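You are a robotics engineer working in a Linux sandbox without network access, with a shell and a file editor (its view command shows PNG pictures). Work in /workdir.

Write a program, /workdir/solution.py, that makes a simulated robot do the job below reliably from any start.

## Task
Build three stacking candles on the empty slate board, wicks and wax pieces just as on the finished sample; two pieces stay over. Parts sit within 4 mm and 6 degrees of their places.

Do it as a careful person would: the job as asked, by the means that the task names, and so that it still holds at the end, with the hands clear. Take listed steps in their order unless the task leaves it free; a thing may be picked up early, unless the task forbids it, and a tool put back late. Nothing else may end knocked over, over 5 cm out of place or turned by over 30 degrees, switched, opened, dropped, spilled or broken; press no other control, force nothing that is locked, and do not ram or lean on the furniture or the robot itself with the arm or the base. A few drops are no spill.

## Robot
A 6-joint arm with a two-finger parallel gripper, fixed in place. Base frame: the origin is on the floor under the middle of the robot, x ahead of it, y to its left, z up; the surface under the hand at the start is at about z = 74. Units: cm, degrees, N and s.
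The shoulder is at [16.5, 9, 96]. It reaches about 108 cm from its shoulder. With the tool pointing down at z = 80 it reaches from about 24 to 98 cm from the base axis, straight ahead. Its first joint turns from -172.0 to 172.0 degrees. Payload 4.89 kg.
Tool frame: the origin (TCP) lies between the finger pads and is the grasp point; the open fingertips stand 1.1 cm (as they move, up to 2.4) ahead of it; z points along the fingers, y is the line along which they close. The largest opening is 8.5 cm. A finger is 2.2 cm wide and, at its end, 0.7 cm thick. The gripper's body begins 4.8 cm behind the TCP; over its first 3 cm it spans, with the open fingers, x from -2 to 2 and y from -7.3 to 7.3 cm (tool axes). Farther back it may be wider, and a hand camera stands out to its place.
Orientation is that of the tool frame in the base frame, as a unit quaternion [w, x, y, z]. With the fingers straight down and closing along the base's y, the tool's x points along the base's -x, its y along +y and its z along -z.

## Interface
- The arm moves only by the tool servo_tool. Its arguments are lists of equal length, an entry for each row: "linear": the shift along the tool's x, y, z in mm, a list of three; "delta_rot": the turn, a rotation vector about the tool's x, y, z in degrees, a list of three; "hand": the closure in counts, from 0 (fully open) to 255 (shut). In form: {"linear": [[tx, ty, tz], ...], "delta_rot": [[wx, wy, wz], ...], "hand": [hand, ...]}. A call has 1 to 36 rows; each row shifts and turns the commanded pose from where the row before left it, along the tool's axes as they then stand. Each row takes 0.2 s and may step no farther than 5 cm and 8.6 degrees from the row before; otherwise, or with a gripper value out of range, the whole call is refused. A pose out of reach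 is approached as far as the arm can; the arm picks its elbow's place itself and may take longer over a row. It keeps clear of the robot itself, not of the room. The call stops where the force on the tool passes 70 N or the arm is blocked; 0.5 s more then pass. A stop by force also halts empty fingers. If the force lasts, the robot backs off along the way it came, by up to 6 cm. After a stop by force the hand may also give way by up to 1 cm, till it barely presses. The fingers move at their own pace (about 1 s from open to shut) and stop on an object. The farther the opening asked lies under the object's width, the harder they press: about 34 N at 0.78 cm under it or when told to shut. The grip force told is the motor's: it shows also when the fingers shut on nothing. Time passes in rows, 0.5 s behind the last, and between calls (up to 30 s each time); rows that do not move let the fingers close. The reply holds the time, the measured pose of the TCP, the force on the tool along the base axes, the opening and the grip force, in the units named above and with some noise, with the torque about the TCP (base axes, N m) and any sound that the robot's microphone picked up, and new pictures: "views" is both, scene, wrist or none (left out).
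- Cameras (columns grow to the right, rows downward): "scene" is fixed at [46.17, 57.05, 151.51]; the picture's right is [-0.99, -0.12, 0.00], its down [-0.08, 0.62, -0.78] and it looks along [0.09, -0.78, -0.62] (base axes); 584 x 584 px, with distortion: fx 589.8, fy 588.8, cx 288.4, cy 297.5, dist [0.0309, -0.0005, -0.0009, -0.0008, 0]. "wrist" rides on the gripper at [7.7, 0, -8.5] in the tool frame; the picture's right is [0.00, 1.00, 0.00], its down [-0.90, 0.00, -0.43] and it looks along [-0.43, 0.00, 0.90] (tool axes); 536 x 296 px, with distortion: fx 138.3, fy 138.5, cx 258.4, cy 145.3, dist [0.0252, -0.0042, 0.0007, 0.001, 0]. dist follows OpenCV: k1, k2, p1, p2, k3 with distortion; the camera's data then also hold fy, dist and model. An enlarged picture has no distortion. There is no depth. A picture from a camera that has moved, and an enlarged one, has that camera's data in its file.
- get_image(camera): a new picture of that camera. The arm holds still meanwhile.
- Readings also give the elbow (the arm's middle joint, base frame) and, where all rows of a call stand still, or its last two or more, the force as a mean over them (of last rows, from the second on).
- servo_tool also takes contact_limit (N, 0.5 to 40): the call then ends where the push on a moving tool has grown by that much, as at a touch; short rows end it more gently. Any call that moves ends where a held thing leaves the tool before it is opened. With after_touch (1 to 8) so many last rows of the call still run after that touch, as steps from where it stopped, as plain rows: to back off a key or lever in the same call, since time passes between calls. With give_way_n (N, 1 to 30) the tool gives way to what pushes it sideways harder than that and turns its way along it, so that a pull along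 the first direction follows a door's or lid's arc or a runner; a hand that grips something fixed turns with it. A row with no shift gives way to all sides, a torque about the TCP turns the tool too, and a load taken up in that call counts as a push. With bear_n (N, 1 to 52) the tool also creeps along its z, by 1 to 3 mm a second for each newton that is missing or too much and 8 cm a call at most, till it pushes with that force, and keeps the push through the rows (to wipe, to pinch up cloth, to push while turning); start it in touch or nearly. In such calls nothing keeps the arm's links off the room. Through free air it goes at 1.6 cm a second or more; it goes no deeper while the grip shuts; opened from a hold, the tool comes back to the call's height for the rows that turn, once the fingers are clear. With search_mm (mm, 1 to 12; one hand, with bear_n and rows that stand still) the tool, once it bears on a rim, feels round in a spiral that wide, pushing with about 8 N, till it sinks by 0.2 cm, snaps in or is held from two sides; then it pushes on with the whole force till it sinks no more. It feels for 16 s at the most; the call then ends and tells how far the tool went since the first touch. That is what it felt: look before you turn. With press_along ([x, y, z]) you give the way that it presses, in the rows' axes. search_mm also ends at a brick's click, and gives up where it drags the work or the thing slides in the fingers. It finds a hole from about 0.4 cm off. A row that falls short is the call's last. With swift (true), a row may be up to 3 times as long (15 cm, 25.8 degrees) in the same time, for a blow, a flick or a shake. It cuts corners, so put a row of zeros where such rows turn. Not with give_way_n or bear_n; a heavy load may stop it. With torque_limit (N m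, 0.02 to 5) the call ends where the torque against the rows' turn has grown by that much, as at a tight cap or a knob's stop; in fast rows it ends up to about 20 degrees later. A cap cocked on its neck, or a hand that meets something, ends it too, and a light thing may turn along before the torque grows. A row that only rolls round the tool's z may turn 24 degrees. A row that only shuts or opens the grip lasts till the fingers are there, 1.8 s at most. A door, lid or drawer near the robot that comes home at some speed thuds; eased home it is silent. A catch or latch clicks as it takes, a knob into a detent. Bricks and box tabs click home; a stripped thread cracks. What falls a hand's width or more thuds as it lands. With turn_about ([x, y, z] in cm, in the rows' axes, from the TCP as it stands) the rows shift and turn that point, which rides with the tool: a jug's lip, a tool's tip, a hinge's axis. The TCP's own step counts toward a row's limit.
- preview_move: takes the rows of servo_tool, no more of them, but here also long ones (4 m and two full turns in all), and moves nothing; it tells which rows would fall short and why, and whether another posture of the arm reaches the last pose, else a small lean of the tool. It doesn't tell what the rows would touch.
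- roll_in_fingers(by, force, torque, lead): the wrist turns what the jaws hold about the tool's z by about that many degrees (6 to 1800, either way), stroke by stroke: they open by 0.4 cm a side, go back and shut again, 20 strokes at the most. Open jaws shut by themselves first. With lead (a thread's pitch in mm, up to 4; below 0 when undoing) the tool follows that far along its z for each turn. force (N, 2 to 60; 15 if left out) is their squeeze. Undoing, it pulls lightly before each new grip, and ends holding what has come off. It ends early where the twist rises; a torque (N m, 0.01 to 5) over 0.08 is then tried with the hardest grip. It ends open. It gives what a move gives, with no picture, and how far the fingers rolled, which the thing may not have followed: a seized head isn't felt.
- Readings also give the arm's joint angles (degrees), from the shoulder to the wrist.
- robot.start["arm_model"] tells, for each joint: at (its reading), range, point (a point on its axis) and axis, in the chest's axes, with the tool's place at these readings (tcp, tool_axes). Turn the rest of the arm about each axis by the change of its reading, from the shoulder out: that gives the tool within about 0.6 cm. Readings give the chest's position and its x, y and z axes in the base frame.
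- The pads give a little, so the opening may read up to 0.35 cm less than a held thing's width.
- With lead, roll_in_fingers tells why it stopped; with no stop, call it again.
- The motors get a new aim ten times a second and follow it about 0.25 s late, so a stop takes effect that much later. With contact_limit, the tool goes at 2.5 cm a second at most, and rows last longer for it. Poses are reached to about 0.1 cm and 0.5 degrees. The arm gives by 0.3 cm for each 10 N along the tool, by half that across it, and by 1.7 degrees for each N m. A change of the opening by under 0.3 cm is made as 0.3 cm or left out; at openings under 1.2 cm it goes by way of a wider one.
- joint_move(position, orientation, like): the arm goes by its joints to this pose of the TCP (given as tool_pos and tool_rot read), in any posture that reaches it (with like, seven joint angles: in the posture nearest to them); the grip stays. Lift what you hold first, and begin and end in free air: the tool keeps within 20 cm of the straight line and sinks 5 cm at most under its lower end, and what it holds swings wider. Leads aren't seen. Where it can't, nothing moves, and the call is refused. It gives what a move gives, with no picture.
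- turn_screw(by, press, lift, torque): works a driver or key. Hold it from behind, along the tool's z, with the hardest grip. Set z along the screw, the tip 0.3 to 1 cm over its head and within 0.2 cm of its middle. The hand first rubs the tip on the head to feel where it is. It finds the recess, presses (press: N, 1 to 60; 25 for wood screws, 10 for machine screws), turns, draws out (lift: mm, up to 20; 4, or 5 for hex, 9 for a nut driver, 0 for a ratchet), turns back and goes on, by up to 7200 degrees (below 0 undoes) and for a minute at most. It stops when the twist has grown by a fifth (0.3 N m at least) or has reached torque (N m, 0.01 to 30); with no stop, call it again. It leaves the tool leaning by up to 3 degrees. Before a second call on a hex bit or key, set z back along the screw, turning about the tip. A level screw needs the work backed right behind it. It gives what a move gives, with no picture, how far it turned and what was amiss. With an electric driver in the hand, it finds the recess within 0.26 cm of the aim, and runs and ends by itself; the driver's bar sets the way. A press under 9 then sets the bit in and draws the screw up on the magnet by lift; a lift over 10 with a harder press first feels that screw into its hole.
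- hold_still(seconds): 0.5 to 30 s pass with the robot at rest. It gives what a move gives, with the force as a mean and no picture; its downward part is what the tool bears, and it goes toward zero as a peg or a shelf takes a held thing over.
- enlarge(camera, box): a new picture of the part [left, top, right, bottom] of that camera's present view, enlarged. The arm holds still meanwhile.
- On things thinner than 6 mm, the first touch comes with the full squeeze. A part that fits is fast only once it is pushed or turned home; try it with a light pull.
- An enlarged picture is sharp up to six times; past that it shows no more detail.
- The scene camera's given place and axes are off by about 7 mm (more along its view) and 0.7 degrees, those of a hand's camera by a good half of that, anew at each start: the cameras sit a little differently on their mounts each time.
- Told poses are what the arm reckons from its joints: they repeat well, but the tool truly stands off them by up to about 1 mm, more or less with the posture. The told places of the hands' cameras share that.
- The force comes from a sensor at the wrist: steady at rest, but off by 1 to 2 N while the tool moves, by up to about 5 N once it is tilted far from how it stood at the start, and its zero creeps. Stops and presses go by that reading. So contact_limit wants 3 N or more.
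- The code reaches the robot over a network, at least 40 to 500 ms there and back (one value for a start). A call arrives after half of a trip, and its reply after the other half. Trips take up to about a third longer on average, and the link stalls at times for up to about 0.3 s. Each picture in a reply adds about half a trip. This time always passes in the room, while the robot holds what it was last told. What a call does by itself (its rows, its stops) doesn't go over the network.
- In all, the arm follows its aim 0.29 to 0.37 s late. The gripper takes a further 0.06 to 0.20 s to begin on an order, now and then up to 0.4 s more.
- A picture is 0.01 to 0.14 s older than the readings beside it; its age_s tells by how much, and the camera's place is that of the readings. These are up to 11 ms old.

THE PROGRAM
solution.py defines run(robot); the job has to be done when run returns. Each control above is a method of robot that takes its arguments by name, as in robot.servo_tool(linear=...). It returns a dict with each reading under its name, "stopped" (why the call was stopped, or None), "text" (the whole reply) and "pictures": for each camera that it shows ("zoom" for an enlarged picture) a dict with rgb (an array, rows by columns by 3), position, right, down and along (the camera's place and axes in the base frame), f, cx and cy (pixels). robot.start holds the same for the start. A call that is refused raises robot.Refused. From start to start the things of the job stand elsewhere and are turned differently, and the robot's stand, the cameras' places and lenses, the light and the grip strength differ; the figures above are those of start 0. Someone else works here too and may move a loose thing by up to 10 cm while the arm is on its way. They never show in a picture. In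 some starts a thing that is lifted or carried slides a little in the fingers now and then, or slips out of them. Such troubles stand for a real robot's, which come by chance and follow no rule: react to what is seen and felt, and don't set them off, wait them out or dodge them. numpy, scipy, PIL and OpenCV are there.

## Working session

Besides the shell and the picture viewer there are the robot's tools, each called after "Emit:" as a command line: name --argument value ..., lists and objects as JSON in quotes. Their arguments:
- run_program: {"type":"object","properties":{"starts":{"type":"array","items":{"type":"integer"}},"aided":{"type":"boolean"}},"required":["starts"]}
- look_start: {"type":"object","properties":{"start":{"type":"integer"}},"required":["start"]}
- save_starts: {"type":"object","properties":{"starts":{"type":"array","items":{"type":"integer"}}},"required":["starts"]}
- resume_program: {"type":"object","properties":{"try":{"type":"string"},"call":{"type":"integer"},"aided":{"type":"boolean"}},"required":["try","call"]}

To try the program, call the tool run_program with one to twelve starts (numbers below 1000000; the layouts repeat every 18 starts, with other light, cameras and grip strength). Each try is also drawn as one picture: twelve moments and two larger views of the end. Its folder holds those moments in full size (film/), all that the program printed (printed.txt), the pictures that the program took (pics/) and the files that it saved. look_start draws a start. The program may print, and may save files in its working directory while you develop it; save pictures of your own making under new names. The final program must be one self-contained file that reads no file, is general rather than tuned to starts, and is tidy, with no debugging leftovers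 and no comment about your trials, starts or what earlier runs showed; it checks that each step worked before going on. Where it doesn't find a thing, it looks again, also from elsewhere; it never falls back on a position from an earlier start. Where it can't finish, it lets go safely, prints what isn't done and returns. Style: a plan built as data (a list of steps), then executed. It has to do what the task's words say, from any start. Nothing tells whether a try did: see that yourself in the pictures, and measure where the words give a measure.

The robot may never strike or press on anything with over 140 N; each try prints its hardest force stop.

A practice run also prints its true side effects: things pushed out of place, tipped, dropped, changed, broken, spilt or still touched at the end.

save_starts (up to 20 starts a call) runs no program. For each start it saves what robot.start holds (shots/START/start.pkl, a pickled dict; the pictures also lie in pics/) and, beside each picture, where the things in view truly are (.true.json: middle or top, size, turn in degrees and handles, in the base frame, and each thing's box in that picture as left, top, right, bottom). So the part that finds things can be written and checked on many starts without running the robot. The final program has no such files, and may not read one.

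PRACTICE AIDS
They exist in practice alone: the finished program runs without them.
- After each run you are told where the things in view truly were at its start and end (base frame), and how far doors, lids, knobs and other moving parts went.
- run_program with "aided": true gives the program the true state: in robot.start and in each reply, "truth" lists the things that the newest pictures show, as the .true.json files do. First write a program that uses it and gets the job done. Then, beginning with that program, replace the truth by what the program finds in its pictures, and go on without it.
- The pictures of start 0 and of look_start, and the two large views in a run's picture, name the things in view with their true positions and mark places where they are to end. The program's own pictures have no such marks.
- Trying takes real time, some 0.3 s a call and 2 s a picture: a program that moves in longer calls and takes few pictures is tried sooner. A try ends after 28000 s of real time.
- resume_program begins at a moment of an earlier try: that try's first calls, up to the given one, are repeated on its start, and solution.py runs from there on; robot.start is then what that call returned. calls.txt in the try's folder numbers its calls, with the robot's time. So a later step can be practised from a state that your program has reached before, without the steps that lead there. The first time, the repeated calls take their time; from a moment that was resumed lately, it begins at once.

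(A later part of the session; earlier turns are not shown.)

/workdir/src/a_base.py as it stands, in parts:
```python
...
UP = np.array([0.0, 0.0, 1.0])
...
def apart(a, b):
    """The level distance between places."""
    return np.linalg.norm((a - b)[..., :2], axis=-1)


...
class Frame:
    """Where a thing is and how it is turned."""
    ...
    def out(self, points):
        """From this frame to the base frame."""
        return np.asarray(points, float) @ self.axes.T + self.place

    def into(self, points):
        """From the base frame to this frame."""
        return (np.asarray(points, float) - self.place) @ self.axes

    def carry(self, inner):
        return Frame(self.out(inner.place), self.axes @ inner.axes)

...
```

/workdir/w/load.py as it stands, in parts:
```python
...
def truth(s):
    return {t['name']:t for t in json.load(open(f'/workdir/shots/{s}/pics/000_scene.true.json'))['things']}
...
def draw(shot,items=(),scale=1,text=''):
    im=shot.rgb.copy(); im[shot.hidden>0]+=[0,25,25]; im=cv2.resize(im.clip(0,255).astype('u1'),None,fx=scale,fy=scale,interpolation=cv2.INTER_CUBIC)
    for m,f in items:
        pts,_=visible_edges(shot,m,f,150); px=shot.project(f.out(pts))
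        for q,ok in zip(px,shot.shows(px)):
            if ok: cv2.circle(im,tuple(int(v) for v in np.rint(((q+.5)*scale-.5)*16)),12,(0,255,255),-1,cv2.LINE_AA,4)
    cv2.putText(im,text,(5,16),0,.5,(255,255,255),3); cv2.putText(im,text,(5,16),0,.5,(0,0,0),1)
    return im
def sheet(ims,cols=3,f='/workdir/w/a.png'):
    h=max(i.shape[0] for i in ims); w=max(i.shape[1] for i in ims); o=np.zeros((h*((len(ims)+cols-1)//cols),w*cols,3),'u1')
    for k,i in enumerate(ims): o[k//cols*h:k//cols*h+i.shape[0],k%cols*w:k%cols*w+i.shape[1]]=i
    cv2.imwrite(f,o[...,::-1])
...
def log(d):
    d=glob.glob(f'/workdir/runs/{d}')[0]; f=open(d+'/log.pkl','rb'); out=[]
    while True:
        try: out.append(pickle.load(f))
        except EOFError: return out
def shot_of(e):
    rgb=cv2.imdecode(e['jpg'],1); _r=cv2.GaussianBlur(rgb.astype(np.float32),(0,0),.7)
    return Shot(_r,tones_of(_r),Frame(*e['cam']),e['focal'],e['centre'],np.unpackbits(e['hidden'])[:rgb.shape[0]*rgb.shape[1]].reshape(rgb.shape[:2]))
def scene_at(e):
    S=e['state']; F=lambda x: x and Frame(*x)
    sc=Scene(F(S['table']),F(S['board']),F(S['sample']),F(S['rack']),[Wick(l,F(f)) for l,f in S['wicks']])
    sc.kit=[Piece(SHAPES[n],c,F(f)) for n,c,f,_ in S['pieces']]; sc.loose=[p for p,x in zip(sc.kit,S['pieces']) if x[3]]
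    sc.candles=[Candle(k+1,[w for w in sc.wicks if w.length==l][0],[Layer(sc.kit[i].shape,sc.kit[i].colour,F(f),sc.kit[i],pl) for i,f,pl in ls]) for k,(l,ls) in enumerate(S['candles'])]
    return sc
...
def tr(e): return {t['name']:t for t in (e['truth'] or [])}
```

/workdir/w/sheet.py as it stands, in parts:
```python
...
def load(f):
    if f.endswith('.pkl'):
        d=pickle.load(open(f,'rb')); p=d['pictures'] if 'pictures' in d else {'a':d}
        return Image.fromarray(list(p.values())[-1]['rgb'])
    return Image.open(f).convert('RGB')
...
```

Emit:
run_program --starts '[0,1,2,3,4,5]' --aided true

```text
start 0: the program ran to its end; ended at 998 s after 599 calls; force stops 0; side effects: none; picture: runs/017_start0/film.png
truly, at the start (base frame, cm): slate candle board middle [49.7, -37.0, 75.2], turned -135.0 degrees; short wooden wick middle [62.1, -23.0, 81.9], turned -135.0 degrees; blue wax disc middle [46.6, -58.1, 74.8], turned 48.0 degrees; cream wax cube middle [46.9, -24.2, 75.7], turned -67.0 degrees; red ribbed wax drum middle [65.2, -0.3, 75.4], turned -90.0 degrees; yellow wax cone middle [13.9, -51.8, 75.8], turned -16.0 degrees; long wooden wick middle [65.8, -26.0, 84.7], turned -135.0 degrees; green wax cube middle [58.7, -8.1, 75.7], turned 177.0 degrees; cream wax ball middle [22.0, -54.6, 75.9], turned -156.0 degrees; yellow ribbed wax drum middle [55.7, -45.9, 75.4], turned 55.0 degrees; blue wax cube middle [79.1, -4.4, 75.7], turned -138.0 degrees; pink wax ball middle [64.0, -38.1, 75.9], turned 101.0 degrees; medium wooden wick middle [58.6, -19.5, 83.2], turned -135.0 degrees; purple ribbed wax drum middle [30.5, -42.5, 75.4], turned 4.0 degrees; yellow wax disc middle [91.0, -13.3, 74.8], turned -7.0 degrees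; green wax ball middle [78.7, -20.4, 75.9], turned 77.0 degrees
truly, at the end (base frame, cm): slate candle board middle [49.7, -37.0, 75.2], turned -135.0 degrees; short wooden wick middle [56.4, -30.3, 82.0], turned -135.0 degrees; blue wax disc middle [56.4, -30.2, 77.2], turned 49.0 degrees; cream wax cube middle [56.4, -30.3, 79.7], turned 0.0 degrees; red ribbed wax drum middle [56.4, -30.4, 82.8], turned -104.0 degrees; yellow wax cone middle [56.4, -30.3, 86.0], turned 14.0 degrees; long wooden wick middle [49.7, -37.0, 84.8], turned -133.0 degrees; green wax cube middle [49.7, -37.0, 78.1], turned -180.0 degrees; cream wax ball middle [49.7, -37.0, 81.7], turned -155.0 degrees; yellow ribbed wax drum middle [49.8, -37.0, 85.0], turned 45.0 degrees; blue wax cube middle [49.7, -37.1, 88.1], turned -180.0 degrees; pink wax ball middle [49.8, -37.1, 91.7], turned 101.0 degrees; medium wooden wick middle [43.0, -43.7, 83.2], turned -134.0 degrees; purple ribbed wax drum middle [43.1, -43.8, 77.8], turned 15.0 degrees; yellow wax disc middle [43.0, -43.7, 80.0], turned 9.0 degrees; green wax ball middle [43.1, -43.7, 82.7], turned 77.0 degrees
The three candles are built.

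start 1: the program ran to its end; ended at 986 s after 468 calls; force stops 0; side effects: none; picture: runs/017_start1/film.png
truly, at the start (base frame, cm): slate candle board middle [60.3, -54.6, 75.2], turned -135.0 degrees; short wooden wick middle [75.2, -40.8, 81.9], turned -140.0 degrees; blue wax disc middle [25.0, -86.3, 74.8], turned -79.0 degrees; cream wax cube middle [60.0, -40.7, 75.7], turned -84.0 degrees; red ribbed wax drum middle [80.4, -52.3, 75.4], turned -6.0 degrees; yellow wax cone middle [29.3, -63.7, 75.8], turned -132.0 degrees; long wooden wick middle [78.5, -44.1, 84.7], turned -140.0 degrees; green wax cube middle [86.5, -35.8, 75.7], turned 107.0 degrees; cream wax ball middle [36.8, -73.8, 75.9], turned 53.0 degrees; yellow ribbed wax drum middle [39.6, -49.2, 75.4], turned -159.0 degrees; blue wax cube middle [88.9, -17.3, 75.7], turned 39.0 degrees; pink wax ball middle [61.2, -71.4, 75.9], turned 162.0 degrees; medium wooden wick middle [72.0, -37.0, 83.2], turned -140.0 degrees; purple ribbed wax drum middle [23.7, -73.4, 75.4], turned 153.0 degrees; yellow wax disc middle [74.6, -21.5, 74.8], turned -25.0 degrees; green wax ball middle [64.6, -33.6, 75.9], turned 11.0 degrees
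truly, at the end (base frame, cm): slate candle board middle [60.3, -54.6, 75.2], turned -135.0 degrees; blue wax disc middle [66.9, -47.8, 77.2], turned -86.0 degrees; cream wax cube middle [67.0, -47.8, 79.7], turned -90.0 degrees; red ribbed wax drum middle [67.0, -47.8, 82.8], turned -15.0 degrees; yellow wax cone middle [66.9, -47.8, 86.0], turned -132.0 degrees; long wooden wick middle [60.3, -54.5, 84.9], turned -140.0 degrees; green wax cube middle [60.2, -54.5, 78.1], turned 90.0 degrees; cream wax ball middle [60.3, -54.5, 81.7], turned 54.0 degrees; yellow ribbed wax drum middle [60.3, -54.5, 85.0], turned -165.0 degrees; blue wax cube middle [60.2, -54.4, 88.1], turned 0.0 degrees; pink wax ball middle [61.2, -71.4, 75.9], turned 162.0 degrees; medium wooden wick middle [53.3, -61.0, 83.2], turned -141.0 degrees; purple ribbed wax drum middle [23.7, -73.4, 75.4], turned 153.0 degrees; yellow wax disc middle [74.6, -21.5, 74.8], turned -25.0 degrees; green wax ball middle [64.6, -33.6, 75.9], turned 11.0 degrees; cream wax hexagon middle [36.3, -60.3, 75.1], turned -24.0 degrees
Trouble with 'put the ball, piece 5, on candle 2': there is no clear way for the hand.
Trouble with 'put the ball, piece 5, on candle 2': there is no clear way for the hand.
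Trouble with 'put the ball, piece 5, on candle 2': there is no clear way for the hand.
Trouble with 'put the ball, piece 5, on candle 2': there is no clear way for the hand.
Trouble with 'put the ball, piece 5, on candle 2': there is no clear way for the hand.
Trouble with 'put the ball, piece 5, on candle 2': there is no clear way for the hand.
Not done: put the ball, piece 5, on candle 2.
Not done: put the drum, piece 1, on candle 3.
Not done: put the disc, piece 2, on candle 3.
Not done: put the ball, piece 3, on candle 3.
Not done: put the hexagon, piece 4, on candle 3.
Not done: put the cone, piece 5, on candle 3.

start 2: the program ran to its end; ended at 1143 s after 650 calls; force stops 0; side effects: none; picture: runs/017_start2/film.png
truly, at the start (base frame, cm): slate candle board middle [51.0, -43.8, 75.2], turned -136.0 degrees; short wooden wick middle [64.7, -30.0, 81.9], turned -141.0 degrees; blue wax disc middle [33.3, -57.6, 74.8], turned -19.0 degrees; cream wax cube middle [47.8, -20.0, 75.7], turned -60.0 degrees; red ribbed wax drum middle [55.2, -55.4, 75.4], turned -77.0 degrees; yellow wax cone middle [20.4, -53.1, 75.8], turned 73.0 degrees; long wooden wick middle [68.0, -33.4, 84.7], turned -141.0 degrees; green wax cube middle [73.9, -15.0, 75.7], turned -35.0 degrees; cream wax ball middle [17.6, -68.2, 75.9], turned -135.0 degrees; yellow ribbed wax drum middle [37.8, -41.5, 75.4], turned -34.0 degrees; blue wax cube middle [77.2, -29.8, 75.7], turned -70.0 degrees; pink wax ball middle [44.0, -27.5, 75.9], turned -149.0 degrees; medium wooden wick middle [61.6, -26.1, 83.2], turned -141.0 degrees; purple ribbed wax drum middle [27.6, -40.6, 75.4], turned 116.0 degrees; yellow wax disc middle [71.2, -0.4, 74.8], turned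 133.0 degrees; green wax ball middle [56.2, -13.4, 75.9], turned -134.0 degrees
truly, at the end (base frame, cm): slate candle board middle [51.0, -43.8, 75.2], turned -136.0 degrees; blue wax disc middle [57.8, -37.2, 77.2], turned -21.0 degrees; cream wax cube middle [57.9, -37.2, 79.7], turned -2.0 degrees; red ribbed wax drum middle [57.9, -37.3, 82.8], turned -106.0 degrees; yellow wax cone middle [57.8, -37.2, 86.0], turned 72.0 degrees; green wax cube middle [51.0, -43.8, 78.1], turned -1.0 degrees; cream wax ball middle [51.0, -43.8, 81.7], turned -136.0 degrees; yellow ribbed wax drum middle [51.0, -43.9, 85.0], turned -105.0 degrees; blue wax cube middle [51.0, -43.8, 88.1], turned -91.0 degrees; pink wax ball middle [51.0, -43.9, 91.7], turned -150.0 degrees; medium wooden wick middle [44.0, -50.3, 83.3], turned -146.0 degrees; yellow wax disc middle [44.0, -50.3, 80.0], turned 132.0 degrees; green wax ball middle [44.0, -50.3, 82.7], turned -136.0 degrees; cream wax hexagon middle [44.1, -50.4, 85.7], turned -136.0 degrees; red wax cone middle [44.0, -50.2, 88.6], turned 39.0 degrees; blue wax ball middle [40.2, -34.5, 75.9], turned -135.0 degrees
Trouble with 'read the sample': the sample shows 14 pieces, and 17 are seen on the table.
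The three candles are built.

start 3: the program ran to its end; ended at 990 s after 599 calls; force stops 0; side effects: none; picture: runs/017_start3/film.png
truly, at the start (base frame, cm): slate candle board middle [52.7, -41.5, 75.2], turned -134.0 degrees; short wooden wick middle [65.9, -25.1, 81.9], turned -126.0 degrees; blue wax disc middle [34.7, -56.1, 74.8], turned 52.0 degrees; cream wax cube middle [71.3, -39.2, 75.7], turned 45.0 degrees; red ribbed wax drum middle [81.4, -20.7, 75.4], turned 88.0 degrees; yellow wax cone middle [25.0, -60.9, 75.8], turned 65.0 degrees; long wooden wick middle [69.9, -27.6, 84.7], turned -126.0 degrees; green wax cube middle [64.0, -10.8, 75.7], turned -140.0 degrees; cream wax ball middle [16.2, -68.7, 75.9], turned 177.0 degrees; yellow ribbed wax drum middle [60.1, -49.4, 75.4], turned 135.0 degrees; blue wax cube middle [90.0, -8.5, 75.7], turned -166.0 degrees; pink wax ball middle [77.0, -34.8, 75.9], turned 161.0 degrees; medium wooden wick middle [61.9, -22.2, 83.2], turned -126.0 degrees; purple ribbed wax drum middle [38.0, -36.3, 75.4], turned -152.0 degrees; yellow wax disc middle [77.6, -10.5, 74.8], turned -65.0 degrees; green wax ball middle [51.9, -22.4, 75.9], turned -134.0 degrees
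truly, at the end (base frame, cm): slate candle board middle [52.7, -41.5, 75.2], turned -134.0 degrees; blue wax disc middle [59.2, -34.5, 77.2], turned 54.0 degrees; cream wax cube middle [59.2, -34.5, 79.7], turned 1.0 degrees; red ribbed wax drum middle [59.3, -34.6, 82.8], turned 76.0 degrees; yellow wax cone middle [59.2, -34.4, 86.0], turned 65.0 degrees; green wax cube middle [52.7, -41.3, 78.1], turned -179.0 degrees; cream wax ball middle [52.6, -41.4, 81.7], turned 178.0 degrees; yellow ribbed wax drum middle [52.7, -41.3, 85.0], turned 136.0 degrees; blue wax cube middle [52.6, -41.3, 88.1], turned -179.0 degrees; pink wax ball middle [52.7, -41.3, 91.7], turned -153.0 degrees; medium wooden wick middle [46.0, -48.1, 83.3], turned -124.0 degrees; yellow wax disc middle [46.0, -48.1, 80.0], turned -63.0 degrees; green wax ball middle [46.0, -48.1, 82.7], turned -133.0 degrees; cream wax hexagon middle [46.0, -48.1, 85.7], turned -74.0 degrees; red wax cone middle [46.0, -48.1, 88.6], turned -177.0 degrees; blue wax ball middle [43.7, -31.0, 75.9], turned -135.0 degrees
The three candles are built.

start 4: the program ran to its end; ended at 594 s after 370 calls; force stops 0; side effects: stack cream cube is still touched; picture: runs/017_start4/film.png
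truly, at the start (base frame, cm): slate candle board middle [64.1, -35.6, 75.2], turned -133.0 degrees; short wooden wick middle [78.1, -21.9, 81.9], turned -142.0 degrees; blue wax disc middle [36.5, -50.3, 74.8], turned -54.0 degrees; cream wax cube middle [66.1, -12.7, 75.7], turned -144.0 degrees; red ribbed wax drum middle [92.5, -26.6, 75.4], turned -47.0 degrees; yellow wax cone middle [27.7, -56.7, 75.8], turned -170.0 degrees; long wooden wick middle [81.3, -25.4, 84.7], turned -142.0 degrees; green wax cube middle [73.5, -4.2, 75.7], turned -141.0 degrees; cream wax ball middle [48.9, -49.0, 75.9], turned 40.0 degrees; yellow ribbed wax drum middle [78.1, -36.7, 75.4], turned 143.0 degrees; blue wax cube middle [88.2, 8.8, 75.7], turned -141.0 degrees; pink wax ball middle [60.2, -22.0, 75.9], turned -49.0 degrees; medium wooden wick middle [75.1, -18.0, 83.2], turned -142.0 degrees; purple ribbed wax drum middle [42.7, -45.3, 75.4], turned 64.0 degrees; yellow wax disc middle [97.1, -4.6, 74.8], turned 23.0 degrees; green wax ball middle [86.1, -4.9, 75.9], turned 44.0 degrees
truly, at the end (base frame, cm): slate candle board middle [64.1, -35.6, 75.2], turned -133.0 degrees; short wooden wick middle [70.6, -28.7, 82.0], turned -140.0 degrees; blue wax disc middle [70.5, -28.8, 77.2], turned -67.0 degrees; cream wax cube middle [62.5, -37.6, 106.0], turned 157.0 degrees; red ribbed wax drum middle [92.5, -26.6, 75.4], turned -47.0 degrees; yellow wax cone middle [27.7, -56.7, 75.8], turned -170.0 degrees; long wooden wick middle [63.6, -35.1, 84.8], turned -141.0 degrees; green wax cube middle [73.5, -4.2, 75.7], turned -141.0 degrees; cream wax ball middle [48.9, -49.0, 75.9], turned 40.0 degrees; yellow ribbed wax drum middle [95.4, -14.5, 75.4], turned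 120.0 degrees; blue wax cube middle [88.2, 8.8, 75.7], turned -141.0 degrees; pink wax ball middle [60.2, -22.0, 75.9], turned -49.0 degrees; medium wooden wick middle [58.0, -42.7, 83.2], turned -142.0 degrees; purple ribbed wax drum middle [42.7, -45.3, 75.4], turned 64.0 degrees; yellow wax disc middle [97.1, -4.6, 74.8], turned 23.0 degrees; green wax ball middle [86.1, -4.9, 75.9], turned 44.0 degrees
Trouble with 'put the cube, piece 2, on candle 1': the piece does not sit in the fingers as it should.
Trouble with 'put the cube, piece 2, on candle 1': the piece does not sit in the fingers as it should.
Trouble with 'put the cube, piece 2, on candle 1': the piece does not sit in the fingers as it should.
Trouble with 'put the cube, piece 2, on candle 1': the piece does not sit in the fingers as it should.
Trouble with 'put the cube, piece 2, on candle 1': the piece does not sit in the fingers as it should.
Trouble with 'put the cube, piece 2, on candle 1': the piece does not sit in the fingers as it should.
Not done: put the cube, piece 2, on candle 1.
Not done: put the drum, piece 3, on candle 1.
Not done: put the cone, piece 4, on candle 1.
Not done: put the cube, piece 1, on candle 2.
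Not done: put the ball, piece 2, on candle 2.
Not done: put the drum, piece 3, on candle 2.
Not done: put the cube, piece 4, on candle 2.
Not done: put the ball, piece 5, on candle 2.
Not done: put the drum, piece 1, on candle 3.
Not done: put the disc, piece 2, on candle 3.
Not done: put the ball, piece 3, on candle 3.
Not done: put the hexagon, piece 4, on candle 3.
Not done: put the cone, piece 5, on candle 3.

start 5: the program ran to its end; ended at 1067 s after 561 calls; force stops 0; side effects: none; picture: runs/017_start5/film.png
truly, at the start (base frame, cm): slate candle board middle [56.1, -61.3, 75.2], turned 45.0 degrees; short wooden wick middle [66.2, -40.8, 81.9], turned -127.0 degrees; blue wax disc middle [37.6, -61.6, 74.8], turned -35.0 degrees; cream wax cube middle [75.0, -50.3, 75.7], turned -19.0 degrees; red ribbed wax drum middle [93.0, -34.0, 75.4], turned -73.0 degrees; yellow wax cone middle [14.8, -78.0, 75.8], turned -118.0 degrees; long wooden wick middle [70.2, -43.3, 84.7], turned -127.0 degrees; green wax cube middle [85.1, -37.7, 75.7], turned 101.0 degrees; cream wax ball middle [24.4, -71.8, 75.9], turned -140.0 degrees; yellow ribbed wax drum middle [51.6, -36.5, 75.4], turned 64.0 degrees; blue wax cube middle [74.0, -19.8, 75.7], turned 177.0 degrees; pink wax ball middle [79.7, -43.8, 75.9], turned 47.0 degrees; medium wooden wick middle [62.3, -37.9, 83.2], turned -127.0 degrees; purple ribbed wax drum middle [19.0, -65.9, 75.4], turned 63.0 degrees; yellow wax disc middle [82.4, -24.3, 74.8], turned -164.0 degrees; green wax ball middle [65.6, -24.3, 75.9], turned -131.0 degrees
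truly, at the end (base frame, cm): slate candle board middle [55.4, -60.7, 75.2], turned 45.0 degrees; short wooden wick middle [62.0, -54.0, 82.0], turned -128.0 degrees; blue wax disc middle [62.0, -54.0, 77.2], turned -34.0 degrees; cream wax cube middle [62.0, -53.9, 79.7], turned 0.0 degrees; red ribbed wax drum middle [62.1, -53.9, 82.8], turned -75.0 degrees; yellow wax cone middle [62.0, -54.0, 86.0], turned -118.0 degrees; long wooden wick middle [55.4, -60.7, 84.8], turned -125.0 degrees; green wax cube middle [55.3, -60.7, 78.1], turned 90.0 degrees; cream wax ball middle [55.3, -60.8, 81.7], turned -140.0 degrees; yellow ribbed wax drum middle [55.3, -60.7, 85.0], turned 75.0 degrees; blue wax cube middle [55.3, -60.7, 88.1], turned 180.0 degrees; pink wax ball middle [55.3, -60.7, 91.7], turned 47.0 degrees; medium wooden wick middle [48.6, -67.4, 83.3], turned -128.0 degrees; purple ribbed wax drum middle [48.6, -67.4, 77.8], turned 75.0 degrees; yellow wax disc middle [48.5, -67.4, 80.0], turned -149.0 degrees; green wax ball middle [48.6, -67.4, 82.7], turned -131.0 degrees
The three candles are built.
```

```bash
cd /workdir; grep -A14 "put the cube, piece 2" runs/017_start4/notes.txt | cut -c1-200 | head -24; cat > w/t.py <<'P'
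exec(open('w/load.py').read())
L=log('017_start4'); ims=[]
E=[e for e in L if 'put the cube' in e['tag'] and e['by'][1] in('take_piece','check_hold')][:3]
for e in E:
    sc=scene_at(e); p=sc.candles[0].layers[1].piece; T=Frame(*e['tool']); t=tr(e).get('cream wax cube')
    f=T.carry(Frame(*e['state']['hold'])) if e['state']['hold'] else p.frame
    print(e['n'],t and (t['centre'],t['yaw'],t['tilt']),f.out(UP*1.7),f.yaw,f.tilt,e['opening'])
    ims.append(draw(shot_of(e),[(p.shape,f)]))
for e in L[E[2]['n']:]:
    t=tr(e).get('cream wax cube')
    if t and e['by'][1]=='check_hold': print(e['n'],Frame(*e['tool']).into(t['centre']),t['yaw'],t['tilt'],e['opening'])
print(Frame(*E[1]['tool']).into(tr(E[1])['cream wax cube']['centre']))
L=log('017_start2'); e=[e for e in L if e['tag']=='read the sample'][0]; sc=scene_at(e); T=truth(2)
for p in sc.loose:
    if min(apart(np.array(t['centre']),p.middle) for t in T.values())>1: print(p.shape.name,p.frame.place,p.colour)
p=sc.loose[-1]
for e in L[:70]:
    if e['by'][0]=='find_pieces' and apart(e['target'],p.middle)<3: ims.append(draw(shot_of(e),[(p.shape,p.frame)]))
sheet(ims[:4],2)
P
python w/t.py
```

```text
#256 t=399 put the cube, piece 2, on candle 1
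    locate take_piece pic 107 cube [ 0.03 -0.02  0.  ] rot [ 0.   0.  -0.9]
    edge_support take_piece pic 107 cube 0.68
    align take_piece pic 108 cube [-0.08  0.03  0.08] rot [0.  0.  0.5]
    edge_support take_piece pic 108 cube 0.72
    close_on take_piece pic 108 width 3.48 pose [ 65.37 -12.54  76.76  -9.47  35.15]
    align check_hold pic 109 cube [-0.   -0.   -0.01] rot [ 0.3  0.3 -0.1]
    edge_support check_hold pic 109 cube 0.20
  FAILED the piece does not sit in the fingers as it should ['thread', 'slip_on', 'check_hold']
#279 t=434 put the cube, piece 2, on candle 1
    align check_hold pic 115 cube [-0.01  0.03  0.02] rot [ 0.1  0.1 -0.6]
    edge_support check_hold pic 115 cube 0.15
  FAILED the piece does not sit in the fingers as it should ['thread', 'slip_on', 'check_hold']
#302 t=473 put the cube, piece 2, on candle 1
    align check_hold pic 127 cube [-0.01  0.02  0.13] rot [-1.  -1.  -0.6]
    edge_support check_hold pic 127 cube 0.16
  FAILED the piece does not sit in the fingers as it should ['thread', 'slip_on', 'check_hold']
#321 t=511 put the cube, piece 2, on candle 1
    align check_hold pic 135 cube [-0.01  0.01  0.03] rot [-0.3 -0.3 -0. ]
    edge_support check_hold pic 135 cube 0.13
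  FAILED the piece does not sit in the fingers as it should ['thread', 'slip_on', 'check_hold']
#344 t=546 put the cube, piece 2, on candle 1
    align check_hold pic 147 cube [-0.01  0.01  0.07] rot [-0.2 -0.3 -0. ]
    edge_support check_hold pic 147 cube 0.13
107 ([66.1, -12.7, 75.7], -144.0, 0) [ 66.1  -12.65  75.7 ] 36.40660789816821 0.0 5.24
108 ([66.1, -12.7, 75.7], -144.0, 0) [ 66.1  -12.65  75.7 ] 36.40660789816821 0.0 5.24
109 ([70.2, -27.9, 91.2], -180.0, 3) [ 70.2  -27.81  91.89] 1.1923522162745293 0.13542437320872974 3.48
109 [ 0.34 -0.06  1.8 ] -180.0 3 3.48
115 [ 0.51 -0.06  2.53] -179.0 11 3.44
127 [ 0.53 -0.05  2.8 ] -178.0 14 3.44
135 [ 0.41 -0.05  3.48] -177.0 23 3.44
147 [ 0.54 -0.06  3.56] -177.0 21 3.44
159 [ 0.59 -0.02  3.9 ] -178.0 18 3.44
[-0.   -0.04  1.29]
cone [ 28.98 -48.49  74.  ] [ 0.72 -0.33 -0.39]
ball [ 40.05 -34.47  74.  ] [-0.39 -0.21  0.6 ]
hexagon [ 23.27 -62.18  74.  ] [ 0.47 -0.01 -0.45]
disc [ 66.96 -20.34  74.  ] [ 0.72 -0.31 -0.41]
cube [ 21.04 -93.12  74.  ] [ 0.59 -0.04 -0.55]
```

View /workdir/w/a.png

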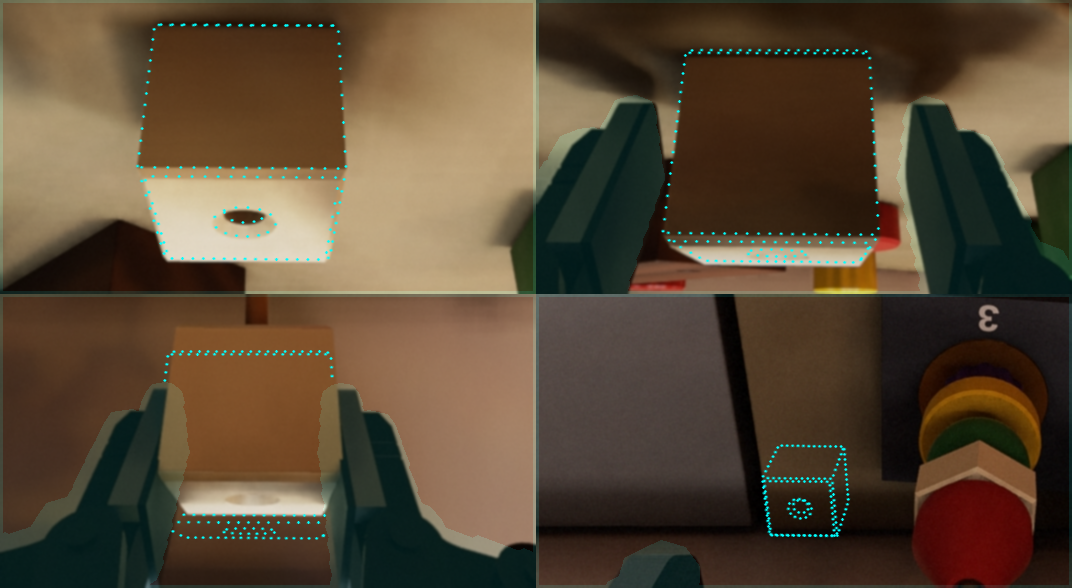

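```bash
cd /workdir && wc -l src/* && cat src/a_base.py src/b_bodies.py
```

```text
  151 src/a_base.py
  152 src/b_bodies.py
  336 src/c_vision.py
  147 src/d_arm.py
  231 src/e_scene.py
  203 src/f_look.py
   86 src/g_sample.py
  178 src/h_handle.py
  197 src/i_steps.py
   95 src/j_plan.py
 1776 total
"""Builds three stacking candles on the empty slate board, just as on the finished sample.

The hand camera finds the table and the things on it, is calibrated on the board and reads the
sample. From that a list of steps is made and carried out. The hand works leaning, so that a wick
passes beside the gripper and each piece can be carried all the way down to its seat.

Units are cm, degrees and N, in the base frame. A hand pose is the array [x, y, z, heading, lean]:
the place of the TCP, the direction that the fingers lean towards, and their angle from plumb.
"""
import heapq
import itertools
from dataclasses import dataclass, field, replace
from functools import cached_property
from typing import Callable

import cv2
import numpy as np
from scipy.optimize import linear_sum_assignment
from scipy.spatial.transform import Rotation

# The workplace and the kit.
TABLE_Z = 74.0
TABLE_SIZE = (116.3, 39.8)
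SILL_DEPTH, SILL_UNDER, SILL_TOP = 9.2, 23.7, 26.6
WINDOW_DEPTH = 5.0
BOARD_SIZE = (29.0, 10.4, 2.4)
SOCKET_PITCH, SOCKET_DEPTH, NUMBER_OFFSET = 9.5, 1.55, 4.3
SAUCER_RADIUS, SAUCER_RISE = 3.19, 0.15
RACK_SIZE = (14.2, 4.9, 3.0)
RACK_PITCH, RACK_DEPTH = 5.0, 2.2
WICK_RADIUS, WICK_TIP, WICK_TAPER, WICK_LENGTHS = 0.3, 0.16, 0.35, (14.1, 16.7, 19.9)
WICK_SURPLUS = 2.7  # by how much a wick is longer than its stack of pieces
HEIGHT_STEP = 0.2  # the heights of all pieces are multiples of this
TURN_STEP = 15.0  # the sample's turns are read to the nearest multiple of this
SPARE_PIECES = 2
HOLE_RADIUS, HOLE_CHAMFER, EDGE_CHAMFER = 0.385, 0.2, 0.11

# The robot.
UPPER_ARM, FOREARM, WRIST_SIDE, WRIST_LINK, WRIST_TO_TCP = 42.5, 39.2, 13.3, 10.0, 24.2
SWING_LIMIT = 108.0  # where the first joint would take the arm into the robot's body
FULL_OPENING, COUNTS_PER_CM = 8.5, 30.0
FINGER_WIDTH, MAX_ROWS = 2.2, 36
MOUNT_SPREAD = (0.4, 0.4, 0.4, 0.5, 0.5, 0.5, 0.008)  # the camera's place, turn and focal length

UP = np.array([0.0, 0.0, 1.0])


class Failed(Exception):
    """A step did not work out."""


# ---------------------------------------------------------------------------------- geometry

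def unit(v):
    return v / np.maximum(np.linalg.norm(v, axis=-1, keepdims=True), 1e-9)


def direction(angle):
    """Level unit vector(s) at this angle from the base's x."""
    a = np.radians(angle)
    return np.stack([np.cos(a), np.sin(a), np.zeros_like(a)], axis=-1)


def angle_of(v):
    return float(np.degrees(np.arctan2(v[1], v[0])))


def wrap(angle, period=360.0):
    return (angle + period / 2) % period - period / 2


def turn(vector):
    """Rotation matrix of a rotation vector in degrees."""
    return cv2.Rodrigues(np.radians(np.asarray(vector, float)))[0]


def span(reach, step):
    """Values from -reach to reach, about a step apart, with 0 among them."""
    n = round(reach / step)
    return np.linspace(-reach, reach, 2 * n + 1) if n else np.zeros(1)


def apart(a, b):
    """The level distance between places."""
    return np.linalg.norm((a - b)[..., :2], axis=-1)


def lattice(*values):
    return np.stack(np.meshgrid(*values, indexing="ij"), axis=-1).reshape(-1, len(values))


@dataclass
class Frame:
    """Where a thing is and how it is turned."""
    place: np.ndarray
    axes: np.ndarray = field(default_factory=lambda: np.eye(3))

    @staticmethod
    def level(place, yaw):
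        return Frame(np.asarray(place, float), turn(UP * yaw))

    @property
    def yaw(self):
        return angle_of(self.axes[:, 0])

    @property
    def tilt(self):
        return float(np.degrees(np.arccos(np.clip(self.axes[2, 2], -1, 1))))

    def out(self, points):
        """From this frame to the base frame."""
        return np.asarray(points, float) @ self.axes.T + self.place

    def into(self, points):
        """From the base frame to this frame."""
        return (np.asarray(points, float) - self.place) @ self.axes

    def carry(self, inner):
        return Frame(self.out(inner.place), self.axes @ inner.axes)

    def relative(self, outer):
        return Frame(self.into(outer.place), self.axes.T @ outer.axes)


def tool_frame(pose):
    ahead, lean = direction(pose[3]), np.radians(pose[4])
    x = -ahead * np.cos(lean) - UP * np.sin(lean)
    z = ahead * np.sin(lean) - UP * np.cos(lean)
    return Frame(np.array(pose[:3], float), np.stack([x, np.cross(z, x), z], axis=1))


def hand_pose(place, heading, lean):
    return np.array([*place, heading, lean], float)


def putting(spot, target, heading, lean):
    """The hand pose that puts this spot of the tool frame at the target."""
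    return hand_pose(target - tool_frame([0, 0, 0, heading, lean]).out(spot), heading, lean)


def shifted(pose, shift):
    return pose + np.array([*shift, 0.0, 0.0])


def between(start, end, step, turn_step):
    """The poses on the straight way from one pose to another, without the first."""
    change = end - start
    count = max(np.linalg.norm(change[:3]) / step, np.linalg.norm(change[3:]) / turn_step, 1)
    return np.linspace(start, end, int(np.ceil(count)) + 1)[1:]


# ---------------------------------------------------------------------------- models of things
# A model tells which of its edges a camera sees, as line segments in the model's own frame.

def loop(points):
    return np.stack([points, np.roll(points, -1, axis=0)], axis=1)


def circle(radius, z, count=36):
    return direction(np.arange(count) * 360 / count) * radius + UP * z


def silhouette(points, eye):
    """The outline of a convex cloud of points."""
    sight = unit(points.mean(axis=0) - eye)
    across = np.linalg.svd(sight[None])[2][1:]
    flat = (points - eye) @ across.T / ((points - eye) @ sight)[:, None]
    return loop(points[cv2.convexHull(flat.astype(np.float32), returnPoints=False)[:, 0]])


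class Shape:
    """A wax piece: rings (radius, height) around a hole, with the origin under its middle."""

    def __init__(self, name, profile, sides=0, rib_depth=0.0, creases=(0, 1, 2, 3)):
        self.name, self.profile, self.sides, self.creases = name, profile, sides, creases
        self.radius, self.height = np.max(profile, axis=0)
        self.period = 360 / sides if sides else 0.0
        self.width = 2 * self.radius * np.cos(np.radians(self.period / 2))
        self.top_radius = profile[-1][0]
        self.waist = np.mean([z for r, z in profile if r == self.radius])
        self.prism = bool(sides) and not rib_depth
        angles = np.linspace(0, 360, sides if self.prism else 72, endpoint=False)
        dent = rib_depth * (1 - np.cos(np.radians(angles * sides))) / 2
        self.rings = np.array([direction(angles) * (r - dent)[:, None] + UP * z for r, z in profile])

    @cached_property
    def faces(self):
        """Outward normals of the bands of faces: the bottom, those between rings, the top."""
        around = np.roll(self.rings, -1, axis=1) - self.rings
        bands = np.cross(around[:-1], np.diff(self.rings, axis=0))
        cap = np.broadcast_to(UP, (1, *bands.shape[1:]))
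        return np.concatenate([-cap, bands, cap])

    def skin(self, with_top):
        """Points and normals around the middle of its side, and on its top."""
        around = circle(1.0, 0)
        radius = np.interp(self.height / 2, *np.transpose(self.profile)[::-1])
        side = around * radius * self.width / (2 * self.radius) + UP * self.height / 2
        top = circle(max(0.6 * self.top_radius, 0.75), self.height)[:len(around) * with_top]
        return np.concatenate([side, top]), np.concatenate([around, np.tile(UP, (len(top), 1))])

    def outline(self, eye):
        hull = silhouette(self.rings.reshape(-1, 3), eye)
        if self.prism or not self.sides:
            return hull
        found = [hull[abs(hull[:, 0, 2] - hull[:, 1, 2]) > 1]]
        for ring, outward in ((self.rings[1], -1), (self.rings[2], 1)):
            sight = eye - ring
            found.append(loop(ring)[((ring * sight)[:, :2].sum(-1) > 0) != (sight[:, 2] * outward > 0)])
        return np.concatenate(found)

    def edges(self, eye):
        found = [self.outline(eye)]
        for k in self.creases:
            sight = eye - self.rings[k]
            k %= len(self.rings)
            found.append(loop(self.rings[k])[((self.faces[k:k + 2] * sight).sum(-1) > 0).all(0)])
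        if self.prism:
            facing = (self.faces[2] * (eye - self.rings[1])).sum(-1) > 0
            found.append(self.rings[1:3].swapaxes(0, 1)[facing & np.roll(facing, 1)])
        for z, outward in ((0.0, -1), (self.height, 1)):
            rise = (eye[2] - z) * outward
            if rise > 0:
                throat = circle(HOLE_RADIUS, z - outward * HOLE_CHAMFER)
                at_mouth = throat + (eye - throat) * HOLE_CHAMFER / (rise + HOLE_CHAMFER)
                visible = np.linalg.norm(at_mouth[:, :2], axis=1) < HOLE_RADIUS + HOLE_CHAMFER
                found += [loop(circle(HOLE_RADIUS + HOLE_CHAMFER, z)), loop(throat)[visible]]
        return np.concatenate(found)


def chamfered(radius, height, inset=EDGE_CHAMFER):
    return [(radius - inset, 0), (radius, EDGE_CHAMFER),
            (radius, height - EDGE_CHAMFER), (radius - inset, height)]


SHAPES = {shape.name: shape for shape in (
    Shape("disc", chamfered(2.7, 1.6)),
    Shape("hexagon", chamfered(2.6, 2.2, 0.13), sides=6),
    Shape("drum", chamfered(2.1, 2.8), sides=12, rib_depth=0.15),
    Shape("cube", chamfered(2.45, 3.4, 0.15), sides=4),
    Shape("cone", [(2.1, 0), (2.2, EDGE_CHAMFER), (2.2, 1.1), (0.8, 3.6)], creases=(0, -1)),
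    Shape("ball", [(2.2 * np.cos(a), 1.9 + 2.2 * np.sin(a))
                   for a in np.linspace(-1, 1, 15) * np.arcsin(1.9 / 2.2)], creases=(0, -1)))}


@dataclass
class Stacked:
    """A piece between others: only the edges of its near side show."""
    shape: Shape

    def edges(self, eye):
        edges = self.shape.edges(eye)
        middles = edges.mean(axis=1)[:, :2]
        return edges[(middles @ unit(eye[:2]) > -0.7) & (np.linalg.norm(middles, axis=1) > 0.7)]


@dataclass
class Stick:
    """The stretch between two heights of a wick, which is tapered at both ends."""
    length: float
    low: float
    high: float

    def edges(self, eye):
        profile = [0, WICK_TAPER, self.length - WICK_TAPER, self.length]
        heights = np.clip(profile, self.low, self.high)
        radii = np.interp(heights, profile, [WICK_TIP, WICK_RADIUS, WICK_RADIUS, WICK_TIP])
        outline = silhouette(np.concatenate([circle(r, z) for r, z in zip(radii, heights)]), eye)
        z = outline[:, :, 2]
        return outline[(z[:, 0] != z[:, 1]) | (z[:, 0] == 0) | (z[:, 0] == self.length)]


@dataclass
class Lines:
    """Edges that show from wherever the camera looks, and the outline of a body, if it has one."""
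    segments: np.ndarray
    body: np.ndarray = None

    def edges(self, eye):
        if self.body is None:
            return self.segments
        outline = silhouette(self.body, eye)
        return np.concatenate([self.segments, outline[outline[:, :, 2].min(axis=1) < -1]])


def rectangle(length, width, z=0.0):
    corners = np.array([[-1, 1, 0], [-1, -1, 0], [1, -1, 0], [1, 1, 0]]) * [length / 2, width / 2, 0]
    return loop(corners + UP * z)


def block(size, top=0.0):
    return np.concatenate([rectangle(*size[:2], z)[:, 0] for z in (top, -size[2])])


# Table, boards and rack have their origin in the middle of their top and x along their length.
# The table's y points to the wall; a board's numbers are on its -y side and count along x.
SOCKETS = np.outer([-1, 0, 1], [SOCKET_PITCH, 0, 0])
RACK_HOLES = np.outer([-1, 0, 1], [RACK_PITCH, 0, 0])
TABLE_EDGES = Lines(rectangle(*TABLE_SIZE)[:3])
RACK_EDGES = Lines(rectangle(*RACK_SIZE[:2]), block(RACK_SIZE))
SAUCERS = Lines(np.concatenate([loop(circle(SAUCER_RADIUS, 0, 72) + s) for s in SOCKETS]))
BOARD_EDGES = Lines(np.concatenate([SAUCERS.segments, rectangle(*BOARD_SIZE[:2], -SAUCER_RISE)]),
                    block(BOARD_SIZE, -SAUCER_RISE))
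```

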